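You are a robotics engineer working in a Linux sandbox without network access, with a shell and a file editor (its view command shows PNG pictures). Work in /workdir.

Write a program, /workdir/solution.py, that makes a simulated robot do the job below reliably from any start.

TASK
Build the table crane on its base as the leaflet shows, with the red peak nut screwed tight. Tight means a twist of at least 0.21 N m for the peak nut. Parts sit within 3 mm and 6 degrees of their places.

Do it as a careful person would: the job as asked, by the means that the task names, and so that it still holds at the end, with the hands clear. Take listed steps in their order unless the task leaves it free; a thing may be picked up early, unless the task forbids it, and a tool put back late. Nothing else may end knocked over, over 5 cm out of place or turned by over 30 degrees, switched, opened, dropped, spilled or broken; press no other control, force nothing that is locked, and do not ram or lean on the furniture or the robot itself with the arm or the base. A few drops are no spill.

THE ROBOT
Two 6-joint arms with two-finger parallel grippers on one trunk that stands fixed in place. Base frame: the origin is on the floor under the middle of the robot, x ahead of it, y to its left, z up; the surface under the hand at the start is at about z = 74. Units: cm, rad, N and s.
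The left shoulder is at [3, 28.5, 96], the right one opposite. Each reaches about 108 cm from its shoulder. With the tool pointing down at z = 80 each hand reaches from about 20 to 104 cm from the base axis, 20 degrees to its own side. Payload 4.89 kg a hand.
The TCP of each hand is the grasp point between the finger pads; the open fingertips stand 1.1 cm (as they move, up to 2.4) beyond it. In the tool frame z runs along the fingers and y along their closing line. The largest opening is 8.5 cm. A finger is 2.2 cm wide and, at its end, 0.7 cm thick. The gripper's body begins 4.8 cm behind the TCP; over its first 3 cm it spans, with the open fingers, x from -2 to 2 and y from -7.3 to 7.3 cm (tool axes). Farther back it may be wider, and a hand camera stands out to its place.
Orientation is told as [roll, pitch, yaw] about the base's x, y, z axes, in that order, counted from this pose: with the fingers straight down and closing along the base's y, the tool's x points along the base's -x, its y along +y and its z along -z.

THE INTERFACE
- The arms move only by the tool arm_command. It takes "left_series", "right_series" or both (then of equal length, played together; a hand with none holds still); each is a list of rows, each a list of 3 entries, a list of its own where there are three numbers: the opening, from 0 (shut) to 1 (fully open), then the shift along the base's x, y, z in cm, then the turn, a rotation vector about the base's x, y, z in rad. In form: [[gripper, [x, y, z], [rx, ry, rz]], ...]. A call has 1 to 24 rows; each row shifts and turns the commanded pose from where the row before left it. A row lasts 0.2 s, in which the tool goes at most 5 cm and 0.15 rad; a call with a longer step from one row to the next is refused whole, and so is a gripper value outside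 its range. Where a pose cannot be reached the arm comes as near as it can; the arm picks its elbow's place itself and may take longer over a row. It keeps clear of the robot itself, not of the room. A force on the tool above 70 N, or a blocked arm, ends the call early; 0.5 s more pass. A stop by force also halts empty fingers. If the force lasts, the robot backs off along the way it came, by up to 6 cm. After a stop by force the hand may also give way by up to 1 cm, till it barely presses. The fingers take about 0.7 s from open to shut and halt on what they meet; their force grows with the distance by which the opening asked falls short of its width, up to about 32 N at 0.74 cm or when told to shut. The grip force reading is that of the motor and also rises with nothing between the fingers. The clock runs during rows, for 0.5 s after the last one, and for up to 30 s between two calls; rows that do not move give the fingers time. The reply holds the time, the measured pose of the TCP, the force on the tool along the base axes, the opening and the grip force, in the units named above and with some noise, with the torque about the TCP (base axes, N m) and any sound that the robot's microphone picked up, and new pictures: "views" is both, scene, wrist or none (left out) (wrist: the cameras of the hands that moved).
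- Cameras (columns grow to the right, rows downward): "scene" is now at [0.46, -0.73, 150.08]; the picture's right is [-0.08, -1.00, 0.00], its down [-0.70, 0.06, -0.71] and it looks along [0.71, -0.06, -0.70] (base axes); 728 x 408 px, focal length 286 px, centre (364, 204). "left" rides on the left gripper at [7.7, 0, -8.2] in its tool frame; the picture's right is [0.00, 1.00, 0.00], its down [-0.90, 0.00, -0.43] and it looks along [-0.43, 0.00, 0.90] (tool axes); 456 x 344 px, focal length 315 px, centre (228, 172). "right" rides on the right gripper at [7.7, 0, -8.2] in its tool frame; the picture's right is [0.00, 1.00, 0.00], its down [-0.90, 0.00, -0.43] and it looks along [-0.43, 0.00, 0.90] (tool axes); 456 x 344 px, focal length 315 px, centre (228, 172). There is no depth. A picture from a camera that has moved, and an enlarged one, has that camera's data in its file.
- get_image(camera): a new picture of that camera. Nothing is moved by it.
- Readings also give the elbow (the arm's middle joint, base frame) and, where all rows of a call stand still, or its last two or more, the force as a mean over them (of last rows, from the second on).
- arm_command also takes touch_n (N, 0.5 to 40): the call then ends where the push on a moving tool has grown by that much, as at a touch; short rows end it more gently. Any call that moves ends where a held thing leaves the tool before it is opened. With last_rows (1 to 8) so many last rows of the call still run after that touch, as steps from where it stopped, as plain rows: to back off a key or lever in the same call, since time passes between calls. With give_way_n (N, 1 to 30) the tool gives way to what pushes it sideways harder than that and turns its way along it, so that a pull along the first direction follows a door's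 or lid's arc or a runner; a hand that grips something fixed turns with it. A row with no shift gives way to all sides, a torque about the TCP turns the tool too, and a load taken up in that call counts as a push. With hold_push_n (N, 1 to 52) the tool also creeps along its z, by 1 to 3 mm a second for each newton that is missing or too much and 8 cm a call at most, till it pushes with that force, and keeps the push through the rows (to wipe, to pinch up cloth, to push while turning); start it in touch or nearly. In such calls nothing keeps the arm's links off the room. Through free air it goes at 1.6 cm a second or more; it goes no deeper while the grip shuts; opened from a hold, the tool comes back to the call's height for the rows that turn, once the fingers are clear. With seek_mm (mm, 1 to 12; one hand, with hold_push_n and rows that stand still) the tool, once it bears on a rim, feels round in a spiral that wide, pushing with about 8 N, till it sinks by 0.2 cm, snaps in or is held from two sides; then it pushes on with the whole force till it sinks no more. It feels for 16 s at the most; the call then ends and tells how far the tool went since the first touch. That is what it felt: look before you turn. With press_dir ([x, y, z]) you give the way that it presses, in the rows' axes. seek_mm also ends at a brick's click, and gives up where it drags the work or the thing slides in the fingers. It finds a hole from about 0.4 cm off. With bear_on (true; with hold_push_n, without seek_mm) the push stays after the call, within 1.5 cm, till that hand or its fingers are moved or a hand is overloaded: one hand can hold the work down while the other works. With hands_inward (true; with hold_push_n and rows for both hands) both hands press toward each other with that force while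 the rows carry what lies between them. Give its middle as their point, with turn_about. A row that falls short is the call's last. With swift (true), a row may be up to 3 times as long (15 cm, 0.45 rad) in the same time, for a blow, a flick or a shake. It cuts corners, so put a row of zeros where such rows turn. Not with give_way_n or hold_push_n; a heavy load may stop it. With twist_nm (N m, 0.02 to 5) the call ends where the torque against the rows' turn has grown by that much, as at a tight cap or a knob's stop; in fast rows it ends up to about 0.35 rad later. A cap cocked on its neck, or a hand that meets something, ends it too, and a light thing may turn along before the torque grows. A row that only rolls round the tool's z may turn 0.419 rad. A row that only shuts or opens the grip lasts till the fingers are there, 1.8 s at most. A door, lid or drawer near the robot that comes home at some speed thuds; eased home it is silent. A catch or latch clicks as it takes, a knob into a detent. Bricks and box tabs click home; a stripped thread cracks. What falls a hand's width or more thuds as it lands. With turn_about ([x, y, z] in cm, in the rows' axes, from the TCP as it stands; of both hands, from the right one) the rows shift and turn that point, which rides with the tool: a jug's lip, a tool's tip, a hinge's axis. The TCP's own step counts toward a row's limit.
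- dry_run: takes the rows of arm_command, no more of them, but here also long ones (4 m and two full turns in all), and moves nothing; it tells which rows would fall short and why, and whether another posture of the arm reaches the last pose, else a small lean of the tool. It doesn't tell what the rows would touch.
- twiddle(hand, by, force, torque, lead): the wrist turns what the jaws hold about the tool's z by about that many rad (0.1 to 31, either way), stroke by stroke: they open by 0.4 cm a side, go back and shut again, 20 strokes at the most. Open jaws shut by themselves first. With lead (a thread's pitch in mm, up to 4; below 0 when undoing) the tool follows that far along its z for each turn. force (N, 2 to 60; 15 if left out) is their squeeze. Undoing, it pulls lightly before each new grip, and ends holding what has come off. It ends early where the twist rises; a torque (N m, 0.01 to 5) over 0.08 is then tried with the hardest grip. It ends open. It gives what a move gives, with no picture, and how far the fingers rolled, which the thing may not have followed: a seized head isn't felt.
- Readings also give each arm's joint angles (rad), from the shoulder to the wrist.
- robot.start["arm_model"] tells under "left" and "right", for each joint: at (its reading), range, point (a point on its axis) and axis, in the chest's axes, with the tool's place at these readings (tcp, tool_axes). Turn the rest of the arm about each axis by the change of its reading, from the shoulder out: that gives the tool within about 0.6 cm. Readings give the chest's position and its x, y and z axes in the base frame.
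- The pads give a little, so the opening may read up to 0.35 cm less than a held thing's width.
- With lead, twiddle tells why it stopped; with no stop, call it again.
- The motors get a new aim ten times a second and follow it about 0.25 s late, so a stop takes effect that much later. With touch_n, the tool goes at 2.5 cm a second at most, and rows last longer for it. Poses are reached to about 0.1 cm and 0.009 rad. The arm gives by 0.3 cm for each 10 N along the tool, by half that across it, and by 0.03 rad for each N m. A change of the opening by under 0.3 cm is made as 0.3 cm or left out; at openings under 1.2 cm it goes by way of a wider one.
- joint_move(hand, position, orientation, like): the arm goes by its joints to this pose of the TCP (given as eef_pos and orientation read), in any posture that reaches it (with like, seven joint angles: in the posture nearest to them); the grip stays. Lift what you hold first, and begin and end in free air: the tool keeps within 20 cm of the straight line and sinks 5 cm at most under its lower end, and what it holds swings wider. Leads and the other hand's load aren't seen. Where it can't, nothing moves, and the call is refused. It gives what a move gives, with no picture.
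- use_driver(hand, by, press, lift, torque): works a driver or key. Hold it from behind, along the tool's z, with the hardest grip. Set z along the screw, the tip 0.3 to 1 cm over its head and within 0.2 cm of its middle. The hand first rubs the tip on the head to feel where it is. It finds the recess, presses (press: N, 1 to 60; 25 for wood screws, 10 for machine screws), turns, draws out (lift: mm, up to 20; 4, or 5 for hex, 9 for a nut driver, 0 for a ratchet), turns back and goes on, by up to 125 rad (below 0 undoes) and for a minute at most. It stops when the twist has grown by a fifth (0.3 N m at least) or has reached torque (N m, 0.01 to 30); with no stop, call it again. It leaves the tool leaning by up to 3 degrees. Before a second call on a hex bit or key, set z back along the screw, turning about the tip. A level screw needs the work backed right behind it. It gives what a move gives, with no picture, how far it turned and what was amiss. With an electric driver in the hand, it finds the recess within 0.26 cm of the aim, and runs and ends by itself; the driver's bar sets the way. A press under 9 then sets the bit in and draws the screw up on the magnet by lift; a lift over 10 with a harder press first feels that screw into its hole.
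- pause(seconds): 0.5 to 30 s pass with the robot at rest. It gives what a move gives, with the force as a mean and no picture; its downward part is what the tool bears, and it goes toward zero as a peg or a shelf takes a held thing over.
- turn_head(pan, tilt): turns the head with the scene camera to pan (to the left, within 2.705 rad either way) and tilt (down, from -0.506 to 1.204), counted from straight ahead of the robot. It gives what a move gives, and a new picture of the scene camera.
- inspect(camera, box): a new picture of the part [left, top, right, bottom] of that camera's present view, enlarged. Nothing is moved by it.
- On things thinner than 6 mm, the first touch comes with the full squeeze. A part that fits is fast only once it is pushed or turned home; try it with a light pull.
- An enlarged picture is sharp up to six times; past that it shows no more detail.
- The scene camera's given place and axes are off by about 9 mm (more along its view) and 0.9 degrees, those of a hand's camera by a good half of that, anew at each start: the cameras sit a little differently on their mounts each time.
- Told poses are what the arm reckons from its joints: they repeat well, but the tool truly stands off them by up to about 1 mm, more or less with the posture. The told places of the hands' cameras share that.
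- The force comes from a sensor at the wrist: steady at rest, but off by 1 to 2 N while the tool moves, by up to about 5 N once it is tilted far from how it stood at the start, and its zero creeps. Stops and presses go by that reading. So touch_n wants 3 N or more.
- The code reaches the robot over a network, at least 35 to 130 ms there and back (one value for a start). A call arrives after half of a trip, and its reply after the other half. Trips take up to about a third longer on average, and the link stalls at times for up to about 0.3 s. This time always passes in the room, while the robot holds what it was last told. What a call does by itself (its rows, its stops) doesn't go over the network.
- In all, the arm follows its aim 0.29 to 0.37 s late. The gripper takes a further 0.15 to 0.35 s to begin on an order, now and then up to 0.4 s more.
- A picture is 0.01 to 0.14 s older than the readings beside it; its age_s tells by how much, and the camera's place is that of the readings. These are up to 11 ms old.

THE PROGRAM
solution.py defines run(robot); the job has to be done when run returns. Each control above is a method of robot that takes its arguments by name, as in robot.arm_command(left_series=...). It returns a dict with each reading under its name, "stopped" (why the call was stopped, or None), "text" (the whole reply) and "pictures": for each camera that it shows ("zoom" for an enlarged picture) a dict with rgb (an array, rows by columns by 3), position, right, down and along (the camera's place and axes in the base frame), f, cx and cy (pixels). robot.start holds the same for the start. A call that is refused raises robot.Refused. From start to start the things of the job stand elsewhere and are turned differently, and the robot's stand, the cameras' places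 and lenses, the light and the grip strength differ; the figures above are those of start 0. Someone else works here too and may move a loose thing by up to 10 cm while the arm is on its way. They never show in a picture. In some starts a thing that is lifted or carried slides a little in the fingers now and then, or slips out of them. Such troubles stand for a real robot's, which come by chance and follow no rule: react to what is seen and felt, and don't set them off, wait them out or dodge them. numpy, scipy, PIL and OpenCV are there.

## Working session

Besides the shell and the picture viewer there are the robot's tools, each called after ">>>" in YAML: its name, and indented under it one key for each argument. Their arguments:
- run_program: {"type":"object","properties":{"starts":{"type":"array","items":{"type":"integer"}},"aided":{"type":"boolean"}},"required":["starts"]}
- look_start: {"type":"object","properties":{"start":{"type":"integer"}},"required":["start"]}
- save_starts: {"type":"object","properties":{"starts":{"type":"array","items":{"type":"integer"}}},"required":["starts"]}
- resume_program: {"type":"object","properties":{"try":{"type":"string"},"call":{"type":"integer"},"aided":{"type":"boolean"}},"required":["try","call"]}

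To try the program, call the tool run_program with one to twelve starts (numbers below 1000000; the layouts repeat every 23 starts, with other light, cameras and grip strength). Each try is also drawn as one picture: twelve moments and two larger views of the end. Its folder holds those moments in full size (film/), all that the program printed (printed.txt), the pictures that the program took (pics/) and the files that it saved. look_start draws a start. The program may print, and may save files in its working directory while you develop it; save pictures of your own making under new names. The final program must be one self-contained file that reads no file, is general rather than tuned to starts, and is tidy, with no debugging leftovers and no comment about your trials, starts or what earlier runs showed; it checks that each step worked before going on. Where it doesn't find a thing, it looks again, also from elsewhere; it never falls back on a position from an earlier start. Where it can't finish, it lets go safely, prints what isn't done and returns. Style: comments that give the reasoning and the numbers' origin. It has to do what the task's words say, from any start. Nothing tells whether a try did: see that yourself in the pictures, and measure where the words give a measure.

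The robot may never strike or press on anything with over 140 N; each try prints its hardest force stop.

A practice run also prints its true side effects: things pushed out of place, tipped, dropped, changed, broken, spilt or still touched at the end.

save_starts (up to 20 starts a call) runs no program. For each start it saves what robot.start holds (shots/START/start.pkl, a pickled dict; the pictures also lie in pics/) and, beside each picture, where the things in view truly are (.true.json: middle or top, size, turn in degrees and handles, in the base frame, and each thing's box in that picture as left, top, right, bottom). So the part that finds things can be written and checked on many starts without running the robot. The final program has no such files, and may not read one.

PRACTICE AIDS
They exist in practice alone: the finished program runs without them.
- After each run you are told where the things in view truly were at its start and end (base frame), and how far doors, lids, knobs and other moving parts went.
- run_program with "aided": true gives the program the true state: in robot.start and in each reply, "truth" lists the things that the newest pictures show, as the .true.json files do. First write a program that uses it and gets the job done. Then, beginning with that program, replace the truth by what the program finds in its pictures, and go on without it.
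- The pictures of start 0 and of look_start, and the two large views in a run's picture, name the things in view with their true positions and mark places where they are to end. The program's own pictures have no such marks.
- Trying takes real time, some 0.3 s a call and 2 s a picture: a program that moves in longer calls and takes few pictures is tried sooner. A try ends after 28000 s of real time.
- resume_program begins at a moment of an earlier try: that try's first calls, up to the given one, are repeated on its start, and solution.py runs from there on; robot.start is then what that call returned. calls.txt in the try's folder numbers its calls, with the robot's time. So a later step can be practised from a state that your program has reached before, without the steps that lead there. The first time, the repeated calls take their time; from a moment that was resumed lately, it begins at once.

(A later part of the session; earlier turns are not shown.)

View /workdir/runs/037_start84/film.png

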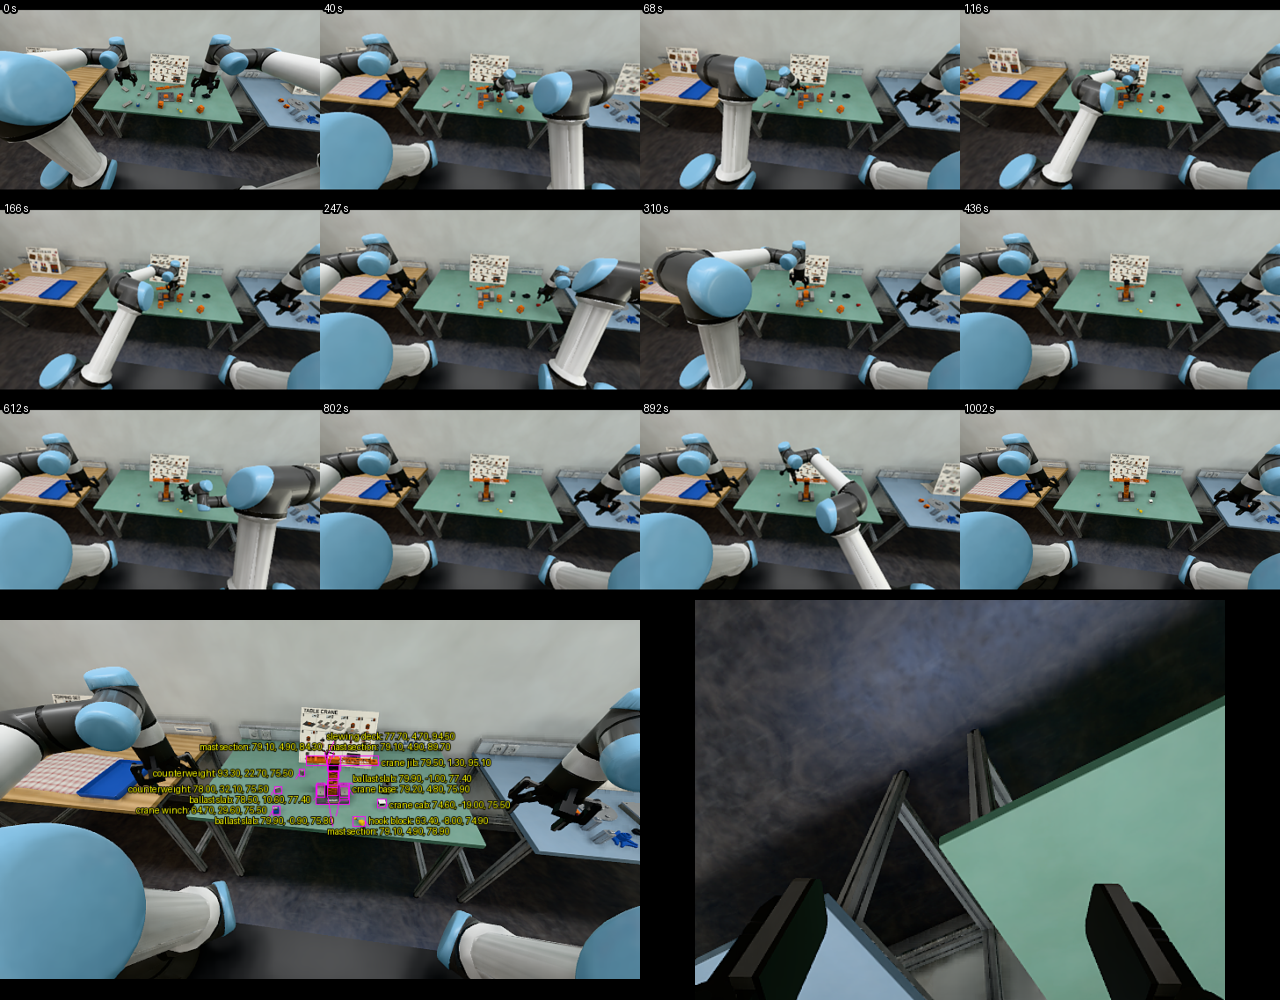

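```bash
cd /workdir && wc -l src/*.py && diff -rq src keep/src_036; cat src/f_plan.py
```

```text
   125 src/a_head.py
   224 src/b_kit.py
   155 src/c_body.py
   194 src/d_world.py
   109 src/e_hand.py
   506 src/f_plan.py
   235 src/g_view.py
   316 src/h_search.py
   447 src/i_watch.py
   448 src/j_build.py
  2759 total
# ------------------------------------------------------------------ planning

MOST_TILT = 62 * DEG    # beyond this the wrist comes down to the table
LEAST_SPARE = .5        # stretch kept in hand, as the elbow is slow near straight
WAY_ROOM = 1.3          # room kept on the way between places
LOOSE_HEIGHT = 6.6      # the tallest loose part
CARRY = 3.              # what one more carry costs, as against a poor grip or a tilted hand
SAG = 2.                # with the room on a way, this allows for a part that slides 3 cm in the fingers
LIFT = 2.5              # height above a grip or a place at which a way begins or ends


def tilts(tools):
    return np.arccos(np.clip(-tools[..., 2, 2], -1, 1))


def level_pads(shape, tools, roll=0.):
    """Whether the pads close about level.  A round part would roll away from others; one with flat sides may lie askew."""
    return np.abs(tools[:, 2, 1]) < (.14 if shape.round else .72) + roll


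def backed(tools, distance):
    """Open hands drawn back from a part: straight up, or along the pads where these are more than 15 degrees askew."""
    y = tools[..., :3, 1]
    return shifted(tools, distance * unit(UP - y * y[..., 2:] * (np.abs(y[..., 2:]) > .27)))


def arm_line(arm, A, B):
    """Poses from A to B with the last joint turning evenly, so that it never meets its end stop."""
    roll = arm.rolls(np.array([A, B]))
    angle = abs(roll[1] - roll[0]) + 1.2 * length(A[:3, 2] - B[:3, 2])
    t = np.linspace(0, 1, int(max(apart(A, B)[0] / 1.2, angle / .07)) + 2)
    mixed = np.multiply.outer(1 - t, A) + np.multiply.outer(t, B)
    return arm.tools(mixed[:, :3, 3], unit(mixed[:, :3, 2]), roll[0] * (1 - t) + roll[1] * t)


def find_way(world, arm, A, B, gap, things, load=None):
    """Legs of a short, free way from A to B, or None.

    If it can, it passes above any loose part, as one may have been moved, and allows for a held part that slides or slips out.
    """
    return way_above(world, arm, A, B, gap, things, load, LOOSE_HEIGHT) or way_above(world, arm, A, B, gap, things, load, 0)


def way_above(world, arm, A, B, gap, things, load, height):
    ends, wary = np.array([A, B]), bool(height) and load is not None

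    def rooms(tools, floor=0.):
        return np.array([world.hand_room(arm, shifted(tools, -sag * UP), gap, things, load, floor - sag)
                         for sag in [0] + [SAG] * wary])

    end_room, end_spare = rooms(ends)[:, None], min(arm.spare(ends).min(), LEAST_SPARE) - .05
    rolls = arm.rolls(ends)
    # A part that slipped out beyond the table's front edge would be lost.
    least_x = min(*ends[:, 0, 3], *world.spots[:, 0]) - 2 if wary else 0
    known = {}

    def free(P, Q):
        key = P.tobytes() + Q.tobytes()
        if key not in known:
            leg = arm_line(arm, P, Q)
            known[key] = None
            if arm.spare(leg).min() > end_spare and leg[:, 0, 3].min() > least_x:
                # Near its ends a way can't have more room than they have.
                away = np.linalg.norm(leg[:, None, :3, 3] - ends[:, :3, 3], axis=2)
                needed = np.minimum(WAY_ROOM, (np.minimum(end_room - .1, .6) + .07 * away).min(2))
                floor = np.clip(1.5 * (np.linalg.norm(leg[:, None, :2, 3] - ends[:, :2, 3], axis=2).min(1) - 5), 0, height)
                if all((rooms(leg[k], floor[k]) >= needed[:, k]).all() for k in (slice(2, None, 5), slice(None))):
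                    known[key] = leg
        return known[key]

    def corner(k, d, tilt=1.):
        """End k shifted by d, with that share of its tilt, and drawn in toward the shoulder as far as the reach demands."""
        p = ends[k, :3, 3] + d - np.arange(0, 25, 1.5)[:, None] * unit((ends[k, :3, 3] - arm.root) * [1, 1, 0])
        tools = arm.tools(p, np.tile(unit(ends[k, :3, 2] * [tilt, tilt, 1]), (len(p), 1)), np.full(len(p), rolls[k]))
        return tools[np.argmax(arm.spare(tools) > LEAST_SPARE + .3)]

    def ways():
        yield [A, B]
        low = min(A[2, 3], B[2, 3])
        levels = world.table + np.array([7, 10, 13, 17, 22, 28, 34, 40, 47])
        for z in levels[levels > low + 1]:
            above = [corner(k, (z - T[2, 3]) * UP) if z > T[2, 3] + .5 else T for k, T in enumerate(ends)]
            yield from ([A, above[0], B], [A, above[1], B], [A, *above, B])
        # A hand that is tilted far may have to be righted before it can swing round.
        for z in levels[levels > low + 4][::2]:
            above = [corner(k, max(z - T[2, 3], 0) * UP) for k, T in enumerate(ends)]
            righted = [corner(k, max(z - T[2, 3], 0) * UP, .4) for k, T in enumerate(ends)]
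            yield [A, above[0], *righted, above[1], B]
        # Out from under the jib, or round the tower: corners drawn by lot.
        lots = np.random.default_rng(0)
        exits = [[corner(k, d) for d in lots.uniform([-16, -16, 0], [8, 16, 14], (40, 3))] for k in (0, 1)]
        exits = [[T] + [Q for Q in drawn if free(*[(T, Q), (Q, T)][k]) is not None][:6]
                 for k, (T, drawn) in enumerate(zip(ends, exits))]
        for P, Q, z in itertools.product(*exits, levels[[3, 6, 8]]):
            above = [corner(k, T[:3, 3] - ends[k, :3, 3] + max(z - T[2, 3], 0) * UP) for k, T in enumerate((P, Q))]
            yield [A, P, *above, Q, B]

    for stops in ways():
        pairs = [(P, Q) for P, Q in zip(stops, stops[1:]) if sum(apart(P, Q)) > 1e-3] or [(A, B)]
        if all(free(P, Q) is not None for P, Q in pairs):
            return [free(P, Q) for P, Q in pairs]
    return None


def stance_costs(world, arm, shape, T, grips, things, rise, rolls=(0,), shut_cost=.6, seating=False):
    """For each grip on a part at T: the cost of the best tool pose (inf if there is none), and that pose.

    The hand has to be free to rise that far from it.  A roll tips the hand about its x axis for more reach;
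    the part then rights itself between the closing pads.  shut_cost is paid where the way straight up is barred.
    For seating a part, the fingers need room also while they are closed on it: their tips then stand out farther.
    """
    tips = [pose([0, 0, fingertip(g.width) - .5]) for g in grips]
    rolled = np.array([[g.tool @ tip @ pose([0, 0, -g.width / 2 * abs(a)], turn([a, 0, 0])) @ inverse(tip)
                        for a in rolls] for g, tip in zip(grips, tips)])
    tools = (T @ shape.alike[None, :, None] @ rolled[:, None]).reshape(-1, 4, 4)
    count = len(shape.alike) * len(rolls)
    roll = np.abs(np.resize(rolls, len(tools)))
    ok = (tilts(tools) < MOST_TILT) & level_pads(shape, tools, roll)
    cost = np.full(len(tools), np.inf)
    high = [t for t in things if t.middle[2] > world.table + LOOSE_HEIGHT]
    for gap in {g.open for g in grips}:
        i = np.flatnonzero(ok & np.repeat([g.open == gap for g in grips], count))
        spare = np.minimum(arm.spare(tools[i]), arm.spare(shifted(tools[i], rise * UP)))
        i, spare = i[spare > LEAST_SPARE], spare[spare > LEAST_SPARE]
        room = np.full(len(i), np.inf)
        for up, closed in [(0, 0), (rise / 2, 0), (rise, 0)] + [(0, 2 * SLACK)] * seating:
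            if len(i):
                room = np.minimum(room, world.hand_room(arm, backed(tools[i], up), gap - closed, things))
                i, spare, room = i[room > .15], spare[room > .15], room[room > .15]
        if len(i):
            shut = np.min([world.hand_room(arm, shifted(tools[i], up * UP), gap, high) for up in (7, 12, 17, 22)], 0) < .8
            cost[i] = (.8 * tilts(tools[i]) ** 2 + 8 * roll[i] + .6 * np.maximum(0, 1 - room / .6) + np.where(shut, shut_cost, 0)
                       + .4 * np.maximum(0, 1 - spare / 2.5) + .03 * arm.rolls(tools[i]) ** 2
                       + .5 * world.blocks_view(shifted(tools[i], rise * UP), high))
    cost, tools = cost.reshape(len(grips), count), tools.reshape(len(grips), count, 4, 4)
    best = cost.argmin(1)
    return cost.min(1), tools[np.arange(len(grips)), best]


def cheapest(options):
    return min(cost.min() for cost, _ in options.values())


class Move:
    """One carry: a hand takes a part with a grip at pick and lets go of it at place; if final, that is on the crane.

    A move without a place is a rough pinch, after which the part is set down as well as may be.
    """

    def __init__(self, cost, hand, thing, grip, pick, place, final):
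        self.cost, self.hand, self.thing, self.grip = cost, hand, thing, grip
        self.pick, self.place, self.final = pick, place, final


class Planner:
    def __init__(self, world, hands):
        self.world, self.hands = world, hands
        self.cleared = {}    # for each part, where it lay when it was last found to stay within reach
        self.failed = []     # tool poses at which something went wrong

    def next_move(self):
        """The next carry: one that tidies up or makes room for later steps if that is needed, else one that serves this step."""
        world, number, step = self.world, len(self.world.crane), self.world.step
        for thing in world.loose():
            thing.vague |= sum(length(tool[:3, 3] - thing.middle) < 3 for tool in self.failed) > 2
        for thing in world.awkward():
            move = None if thing.vague else self.put_aside(thing)
            move = move or self.pinch(thing) or self.make_room(thing)
            if move:
                return move
        # The base can be taken by its spigot until the first mast covers that.
        move = number in (1, MAST) and self.bring_base() or step.name in ('mast', 'deck', 'jib') and self.rescue()
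        if move:
            return move
        places = self.places(number, world.things)
        picks = {thing: self.picks(thing, world.others(thing)) for thing in world.loose(step.name)}
        moves = [move for thing in picks for move in self.direct(thing, picks[thing], places)]
        for move in sorted(moves, key=lambda move: move.cost)[:6]:
            if self.passable(move, picks[move.thing], step.depth + 1):
                return move
        # Either the place is hemmed in, or the parts lie badly.
        least = cheapest(self.places(number, world.others(*world.loose())))
        if np.isinf(least):
            raise Stuck("no hand reaches the %s's place" % step.name)
        if cheapest(places) > least + 1:
            thing = min(world.loose(), key=lambda t: length(t.middle - world.place[:3, 3]) - t.shape.radius)
            move = self.put_aside(thing) or self.pinch(thing)
            if move:
                return move
        for thing in picks:
            move = self.detour(thing, picks[thing], places) or self.make_room(thing) or self.pinch(thing)
            if move:
                return move
        raise Stuck(('no hand can take the %s to its place' if picks else 'the %s is nowhere to be seen') % step.name)

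    def passable(self, move, picks, rise):
        """Whether there are ways to the part and on to its place.  If there is none to it, that pick is struck off."""
        world, hand, shape, above = self.world, move.hand, move.thing.shape, backed(move.pick, LIFT)
        if not find_way(world, hand.arm, hand.rest, above, move.grip.open, world.things):
            costs, tools = picks[hand]
            costs[np.abs(tools - move.pick)[:, :3, :3].max((1, 2)) < .1] = np.inf
            return False
        return bool(find_way(world, hand.arm, above, shifted(move.place, rise * UP), move.grip.width,
                             world.others(move.thing), carried(shape, move.grip.tool)))

    def places(self, number, things, crane=None):
        """Options to put in the part with this number.  The wrist turns the nut, so that has to be held from straight above."""
        step, part = self.world.steps[number - 1], (crane or self.world.foreseen())[number]
        return self.options(part.shape, part.pose, things, step.depth + 1, .01 if step.name == 'nut' else math.pi, seating=True)

    def put_aside(self, thing):
        """A move to a spot where a part can be had when its turn comes."""
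        world, number = self.world, last_turn(thing.shape)
        ahead = world.foreseen()[len(world.crane):number]
        places = self.places(number, world.others(*world.loose()) + ahead)
        return self.detour(thing, self.picks(thing, world.others(thing)), places, ahead)

    def rescue(self):
        """A move for a part that the growing crane would shut in."""
        world = self.world
        for thing in world.loose():
            number = last_turn(thing.shape)
            if number > len(world.crane) and length(thing.middle - self.cleared.get(thing, 0)) > .5:
                gone = [t for t in world.loose() if last_turn(t.shape) < number]
                then = world.others(thing, *gone) + world.foreseen()[len(world.crane):number]
                self.cleared[thing] = thing.middle
                # A grip that only just works may not work by then; at a cost of 1.3 the hand is tilted by about 50 degrees.
                now = cheapest(self.picks(thing, world.others(thing, *gone)))
                fair = self.within_reach(thing, then, max(1.3, now + .5))
                move = None if fair else self.put_aside(thing) or self.make_room(thing)
                if move:
                    del self.cleared[thing]
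                    return move
        return None

    def within_reach(self, thing, things, limit=np.inf):
        """Whether a hand can take a part, at less than that cost, and bring it out."""
        for hand, (cost, tools) in self.picks(thing, things).items():
            for k in np.argsort(cost)[:2]:
                grip = thing.shape.grips[k]
                if cost[k] < limit and find_way(self.world, hand.arm, shifted(tools[k], LIFT * UP), hand.rest, grip.width,
                                              things, carried(thing.shape, grip.tool)):
                    return True
        return False

    def make_room(self, thing):
        """A move that takes a neighbour away, if neighbours are what keeps the hands off a part."""
        world = self.world
        gaps = {t: world.part_room(thing, [t]) + length(t.middle - thing.middle) / 5 for t in world.loose() if t is not thing}
        near = sorted((t for t in gaps if gaps[t] < 6), key=gaps.get)
        if self.within_reach(thing, world.others(thing)) or not self.within_reach(thing, world.others(thing, *near)):
            return None
        alone = [t for t in near if self.within_reach(thing, world.others(thing, t))]
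        return next(filter(None, map(self.put_aside, alone + near)), None)

    def bring_base(self):
        """A move that slides the base, as little as may be, to where the hands reach all of the crane."""
        world = self.world
        base = world.crane[0]
        fixed = world.others(*world.crane, *world.loose())
< truncated lines 273-275 >
... their places."""
            crane = world.foreseen(shifted(T, [margin, 0, 0]))
            return all(cheapest(self.places(n, fixed + crane[:n], crane)) < 1.1 for n in (10, 13, 15, 14, 11, 12))

        def in_the_way(shift):
            path = [Thing(base.shape, shifted(base.pose, t * shift)) for t in np.linspace(0, 1, int(length(shift)) + 2)[1:]]
            return [t for t in world.others(*world.crane) if world.part_room(t, path) < min(.8, world.part_room(t, [base]) - .05)]

        if serves(base.pose, 1.5):
            return None
        shifts = grid(np.arange(-19.5, 1, 1.5), np.arange(-15, 16, 1.5), (0,))
        # Putting a part out of the way counts as much as 4 cm more of sliding.
        blocks = [in_the_way(shift) for shift in shifts]
        for k in np.argsort([length(shift) + 4 * len(things) for shift, things in zip(shifts, blocks)]):
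            T = shifted(base.pose, shifts[k])
            if not set(blocks[k]) & set(fixed) and serves(T, 2.5) and serves(T, 1.5):
                if blocks[k]:
                    move = self.put_aside(blocks[k][0])
                else:
                    things = world.others(base)
                    picks = self.picks(base, things)
                    hand = min(picks, key=lambda h: picks[h][0].min())
                    best = picks[hand][0].argmin()
                    pick = picks[hand][1][best]
                    move = Move(0, hand, base, base.shape.grips[best], pick, shifted(pick, shifts[k]), False)
                if move and np.isfinite(move.cost):
                    return move
        return None

    def options(self, shape, T, things, rise=LIFT, pitch=math.pi, **more):
        """For each hand, the cost of every grip on a part at T, and the tool poses."""
        ks = [k for k, g in enumerate(shape.grips) if g.pitch <= pitch]
        found = {}
        for hand in self.hands:
            cost, tools = np.full(len(shape.grips), np.inf), np.zeros((len(shape.grips), 4, 4))
            cost[ks], tools[ks] = stance_costs(self.world, hand.arm, shape, T, [shape.grips[k] for k in ks], things, rise, **more)
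            found[hand] = (cost + self.penalties(tools), tools)
        return found

    def picks(self, thing, things):
        """Options to take a part where it is, with rolled hands if no level hand does well."""
        found = self.options(thing.shape, thing.pose, things)
        if cheapest(found) > .8:
            found = self.options(thing.shape, thing.pose, things, rolls=np.arange(-15, 16, 5) * DEG)
        own = np.array([g.cost for g in thing.shape.grips])
        return {hand: (cost + own, tools) for hand, (cost, tools) in found.items()}

    def direct(self, thing, picks, places):
        """Moves that take a part to its place with one grip, the best first."""
        moves = []
        for hand in self.hands:
            cost = picks[hand][0] + places[hand][0]
            moves += [Move(cost[k], hand, thing, thing.shape.grips[k], picks[hand][1][k], places[hand][1][k], True)
                      for k in np.argsort(cost)[:4] if np.isfinite(cost[k])]
        return sorted(moves, key=lambda move: move.cost)

    def free_spots(self, thing, things, count=14):
        """Well spaced spots on the table; first those with much room, near the part, in easy reach and clear of the edge."""
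        points = np.c_[self.world.spots, np.full(len(self.world.spots), self.world.table)]
        room = np.full(len(points), 9. + thing.shape.radius)
        for other in things:
            room = np.minimum(room, np.linalg.norm(points[:, None, :2] - other.balls[0][:, ::3, :2], axis=2).min(1))
        merit = (room - .08 * np.linalg.norm(points - thing.middle, axis=1) - .15 * np.maximum(points[:, 0] - 74, 0)
                 - .6 * self.world.risk(thing.shape, points))
        spots = []
        while len(spots) < count and merit.max() > -np.inf:
            spots.append(points[merit.argmax()])
            merit[np.linalg.norm(points - spots[-1], axis=1) < 6] = -np.inf
        return spots

    def detour(self, thing, picks, places, ahead=()):
        """A move that sets a part down where, or as, it is fewer carries from its place.

        ahead: parts of the crane that will stand by then.
        """
        shape, world = thing.shape, self.world
        own = np.array([g.cost for g in shape.grips])
        levels = np.array([rest_costs(shape, k) for k in range(len(shape.rests))])
        # What is still to pay once the part is held with a grip: its place, or another rest and so on.
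        onward = {hand: places[hand][0] + own for hand in self.hands}
        for _ in shape.rests:
            from_rest = (levels + np.minimum(*onward.values())).min(1)
            by_table = (levels + from_rest[:, None]).min(0) + own + CARRY
            onward = {hand: np.minimum(cost, by_table) for hand, cost in onward.items()}
        now, then = world.others(thing), world.others(thing) + list(ahead)
        ideals = (levels + np.minimum(*(cost for cost, _ in picks.values()))).min(1) + from_rest
        spots = self.free_spots(thing, then)
        best = None
        for r in np.argsort(ideals):
            for rank, spot in enumerate(spots):
                if np.isinf(ideals[r]) or best and best.cost < ideals[r] + .15 * rank:
                    break
                for yaw in np.arange(0, 360, 30) * DEG:
                    T = lying(shape, shape.rests[r], yaw, spot)
                    if world.part_room(Thing(shape, T), then) < 1.5:
                        continue
                    cost, hand, k, tool = self.best_stance(shape, T, now, levels[r], {h: picks[h][0] for h in picks})
                    if np.isfinite(cost) and not (best and cost + from_rest[r] > best.cost):
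                        cost += self.best_stance(shape, T, then, levels[r], onward, shut_cost=5)[0] + .05 * rank
                        move = Move(cost, hand, thing, shape.grips[k], picks[hand][1][k], tool, False)
                        if cost < (best.cost if best else np.inf) and self.passable(move, picks, LIFT):
                            best = move
        return best

    def pinch(self, thing):
        """A move that takes a part anyhow, when none of its own grips leads anywhere."""
        world, grips = self.world, list_pinches(thing)
        for k in range(0, min(len(grips), 1500), 150):
            moves = []
            for hand in self.hands:
                costs, tools = stance_costs(world, hand.arm, thing.shape, thing.pose, grips[k:k + 150], world.things, LIFT)
                moves += [Move(cost + grip.cost, hand, thing, grip, tool, None, False)
                          for cost, grip, tool in zip(costs + self.penalties(tools), grips[k:], tools) if np.isfinite(cost)]
            for move in sorted(moves, key=lambda move: move.cost)[:12]:
                # Should the part slip out, the pads mustn't shut on something else.
                arm, gaps = move.hand.arm, np.arange(0, move.grip.width, 1.5)
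                if (all(world.hand_room(arm, move.pick[None], gap, world.others(thing))[0] > -.3 for gap in gaps)
                        and find_way(world, arm, move.hand.rest, backed(move.pick, LIFT), move.grip.open, world.things)):
                    return move
        return None

    def way_in(self, hand, place):
        """A level leg, just over the table, that takes the held part away from the edge and leaves a way on to place; or None."""
        world, arm, thing, things = self.world, hand.arm, hand.holds, self.world.others(hand.holds)
        start, shifts = shifted(hand.tool, .6 * UP), grid(np.arange(-16, 17, 2), np.arange(-16, 17, 2), (0,))
        gains = (world.risk(thing.shape, thing.middle[None]) - world.risk(thing.shape, thing.middle + shifts)
                 - .3 * np.linalg.norm(shifts, axis=1))
        for k in np.argsort(-gains)[:(gains > 2).sum()]:
            leg = line(start, shifted(start, shifts[k]))
            # The room has to grow with the distance from the start, and the leg mustn't end under the jib.
            room = world.hand_room(arm, np.r_[leg, shifted(leg[-1], np.outer([7, 14, 21], UP))], hand.gap, things, hand.load, -9)
            needed = np.minimum(WAY_ROOM, min(room[0] - .1, .6) + .035 * np.arange(len(room)))
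            if ((room > needed).all() and arm.spare(leg).min() > LEAST_SPARE
                    and find_way(world, arm, shifted(leg[-1], LIFT * UP), place, hand.gap, things, hand.load)):
                return leg
        return None

    def way_down(self, hand):
        """The tool pose at which a hand sets down what it holds: in a rest, as near to one as it can, or as it was."""
        world, thing, things = self.world, hand.holds, self.world.others(hand.holds)
        shape, gap = thing.shape, hand.width + 2 * SLACK
        costs, downs = release_costs(shape, hand.grip[:3, :3])
        # Where the fingers stand out beyond the part, it has to fall the last bit.
        balls = hand_balls(gap)
        falls = (apply(hand.grip, balls[:, :3]) @ downs.T + balls[:, 3:]).max(0) + .25 - (shape.corners @ downs.T).max(0)
        falls, spots = np.maximum(falls, 0), self.free_spots(thing, things, 8)
        for k, spot in itertools.product(np.argsort(costs + 1.5 * falls)[:12], spots):
            poses = lying(shape, shape.lowered(downs[k]), np.arange(0, 360, 30) * DEG, spot + falls[k] * UP)
            tools = poses[[world.part_room(Thing(shape, T), things) > 2 for T in poses]] @ hand.grip
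            tools = tools[hand.arm.spare(shifted(tools, 2 * LIFT * UP)) > 2] if len(tools) else tools
            for tool in sorted(tools, key=lambda T: apart(T, hand.tool)[1]):
                if (world.hand_room(hand.arm, shifted(tool, np.outer([0, LIFT, 9], UP)), gap, things).min() > .15
                        and find_way(world, hand.arm, shifted(hand.tool, LIFT * UP), shifted(tool, LIFT * UP),
                                     hand.gap, things, hand.load)):
                    return tool
        return hand.origin

    def penalties(self, tools):
        """Tool poses at which something went wrong before are tried again only if nothing else is nearly as good."""
        return sum((np.abs(tools - tool)[:, :3] < [.3, .3, .3, 1.5]).all((1, 2)) for tool in self.failed)

    def best_stance(self, shape, T, things, least, dues, **more):
        """Tries the most promising grips on a part at T.  Gives cost (with its dues), hand, grip number and tool pose."""
        best = (np.inf, None, None, None)
        for hand in self.hands:
            promise = least + dues[hand]
            ks = [k for k in np.argsort(promise)[:6] if np.isfinite(promise[k])]
            if ks:
                cost, tools = stance_costs(self.world, hand.arm, shape, T, [shape.grips[k] for k in ks], things, LIFT, **more)
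                cost += dues[hand][ks]
                if cost.min() < best[0]:
                    best = (cost.min(), hand, ks[cost.argmin()], tools[cost.argmin()])
        return best


def lying(shape, rest, yaw, spot):
    """The pose of a part in one of its rests, with its middle over a spot."""
    T = spin(yaw) @ rest
    return shifted(T, spot - apply(T, shape.middle[None])[..., 0, :] * [1, 1, 0])


@functools.lru_cache(None)
def rest_costs(shape, number):
    """What each grip costs at the least on a part in one of its rests on an empty table."""
    costs = []
    for grip in shape.grips:
        tools = shape.rests[number] @ shape.alike @ grip.tool
        balls = hand_balls(grip.open)
        low = (apply(tools, balls[:, :3])[..., 2] - balls[:, 3]).min(1)
        ok = (tilts(tools) < MOST_TILT) & level_pads(shape, tools) & (low > .15)
        costs.append(np.where(ok, .8 * tilts(tools) ** 2, np.inf).min())
    return np.array(costs)


@functools.lru_cache(None)
def rest_dues(shape):
    """For each direction that points down in a rest: the angle to the nearest rest from which grips lead to the usual one."""
    grips = np.isfinite([rest_costs(shape, k) for k in range(len(shape.rests))])
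    handy = shape.downs[np.linalg.matrix_power(grips @ grips.T, 4)[0]].reshape(-1, 3)
    return np.arccos(np.minimum(shape.downs.reshape(-1, 3) @ handy.T, 1).max(1))


def release_costs(shape, axes):
    """Costs of letting go of a part with one or another direction of it pointing down, and these directions.

    axes: the tool's, in the part's frame.  The part should be near a handy rest, and should lie low so that it can't fall far.
    """
    t, a = grid(np.arange(0, 61, 10) * DEG, np.arange(0, 360, 15) * DEG)[23:].T
    rests = shape.downs.reshape(-1, 3)
    downs = np.vstack([rests, np.c_[np.sin(t) * np.cos(a), np.sin(t) * np.sin(a), np.cos(t)] @ axes.T])
    tilt, askew = (np.arccos(np.clip(x, -1, 1)) for x in (downs @ axes[:, 2], (downs @ rests.T).max(1)))
    height = ((shape.corners - shape.middle) @ downs.T).max(0)
    costs = 2 * (askew + rest_dues(shape)[(downs @ rests.T).argmax(1)]) + .3 * height + .3 * tilt ** 2
    return np.where(tilt < MOST_TILT, costs, np.inf), downs


def list_pinches(thing):
    """Grips on any two opposite patches of a part as it lies, the best first: firm, near its middle, and fit to right it."""
    shape, axes = thing.shape, thing.pose[:3, :3]
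    skin, up = shape.skin[np.linalg.norm(shape.skin - shape.middle, axis=1) < 8] - shape.middle, axes[2]
    # The pads close level, or along one of the part's own axes.
    lines = np.vstack([spin(np.arange(0, 360, 20) * DEG)[:, :3, 0] @ axes, np.eye(3), -np.eye(3)])
    grips = []
    for y, pitch in itertools.product(lines[np.abs(lines @ up) < .72], np.array([0, -25, 25, -50, 50]) * DEG):
        z = turn(pitch * y) @ unit((y @ up) * y - up)
        R = np.c_[np.cross(y, z), y, z]
        points, turning = skin @ R, release_costs(shape, R)[0].min()
        for x in np.arange(-5.6, 5.7, .7):
            strip = points[np.abs(points[:, 0] - x) < 1.1]
            for tip in strip[:, 2].min() + np.array([.7, 1.3, 2.2, 3.2, 4.4]) if len(strip) else ():
                under = strip[(strip[:, 2] < tip) & (strip[:, 2] > tip - 3.75)]
                low, high = under[:, 1].min(initial=0), under[:, 1].max(initial=0)
                one, other = under[under[:, 1] < low + .15, ::2], under[under[:, 1] > high - .15, ::2]
                if 1 < high - low < 7 and len(one) and len(other):
                    # How far the two patches face each other; the pads' friction holds an offset of a fifth of the width.
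                    facing = np.minimum(one.max(0), other.max(0)) - np.maximum(one.min(0), other.min(0))
                    if facing.min() > -.2 * (high - low):
                        width = math.ceil(4 * (high - low)) / 4
                        tool = pose(shape.middle + R @ [x, (low + high) / 2, tip - fingertip(width)], R)
                        lever = length(np.vstack([one, other]).mean(0))
                        grips.append(Grip(tool, width, turning + .2 * lever - .7 * np.minimum(facing, 1).sum()))
    return sorted(grips, key=lambda grip: grip.cost)
```

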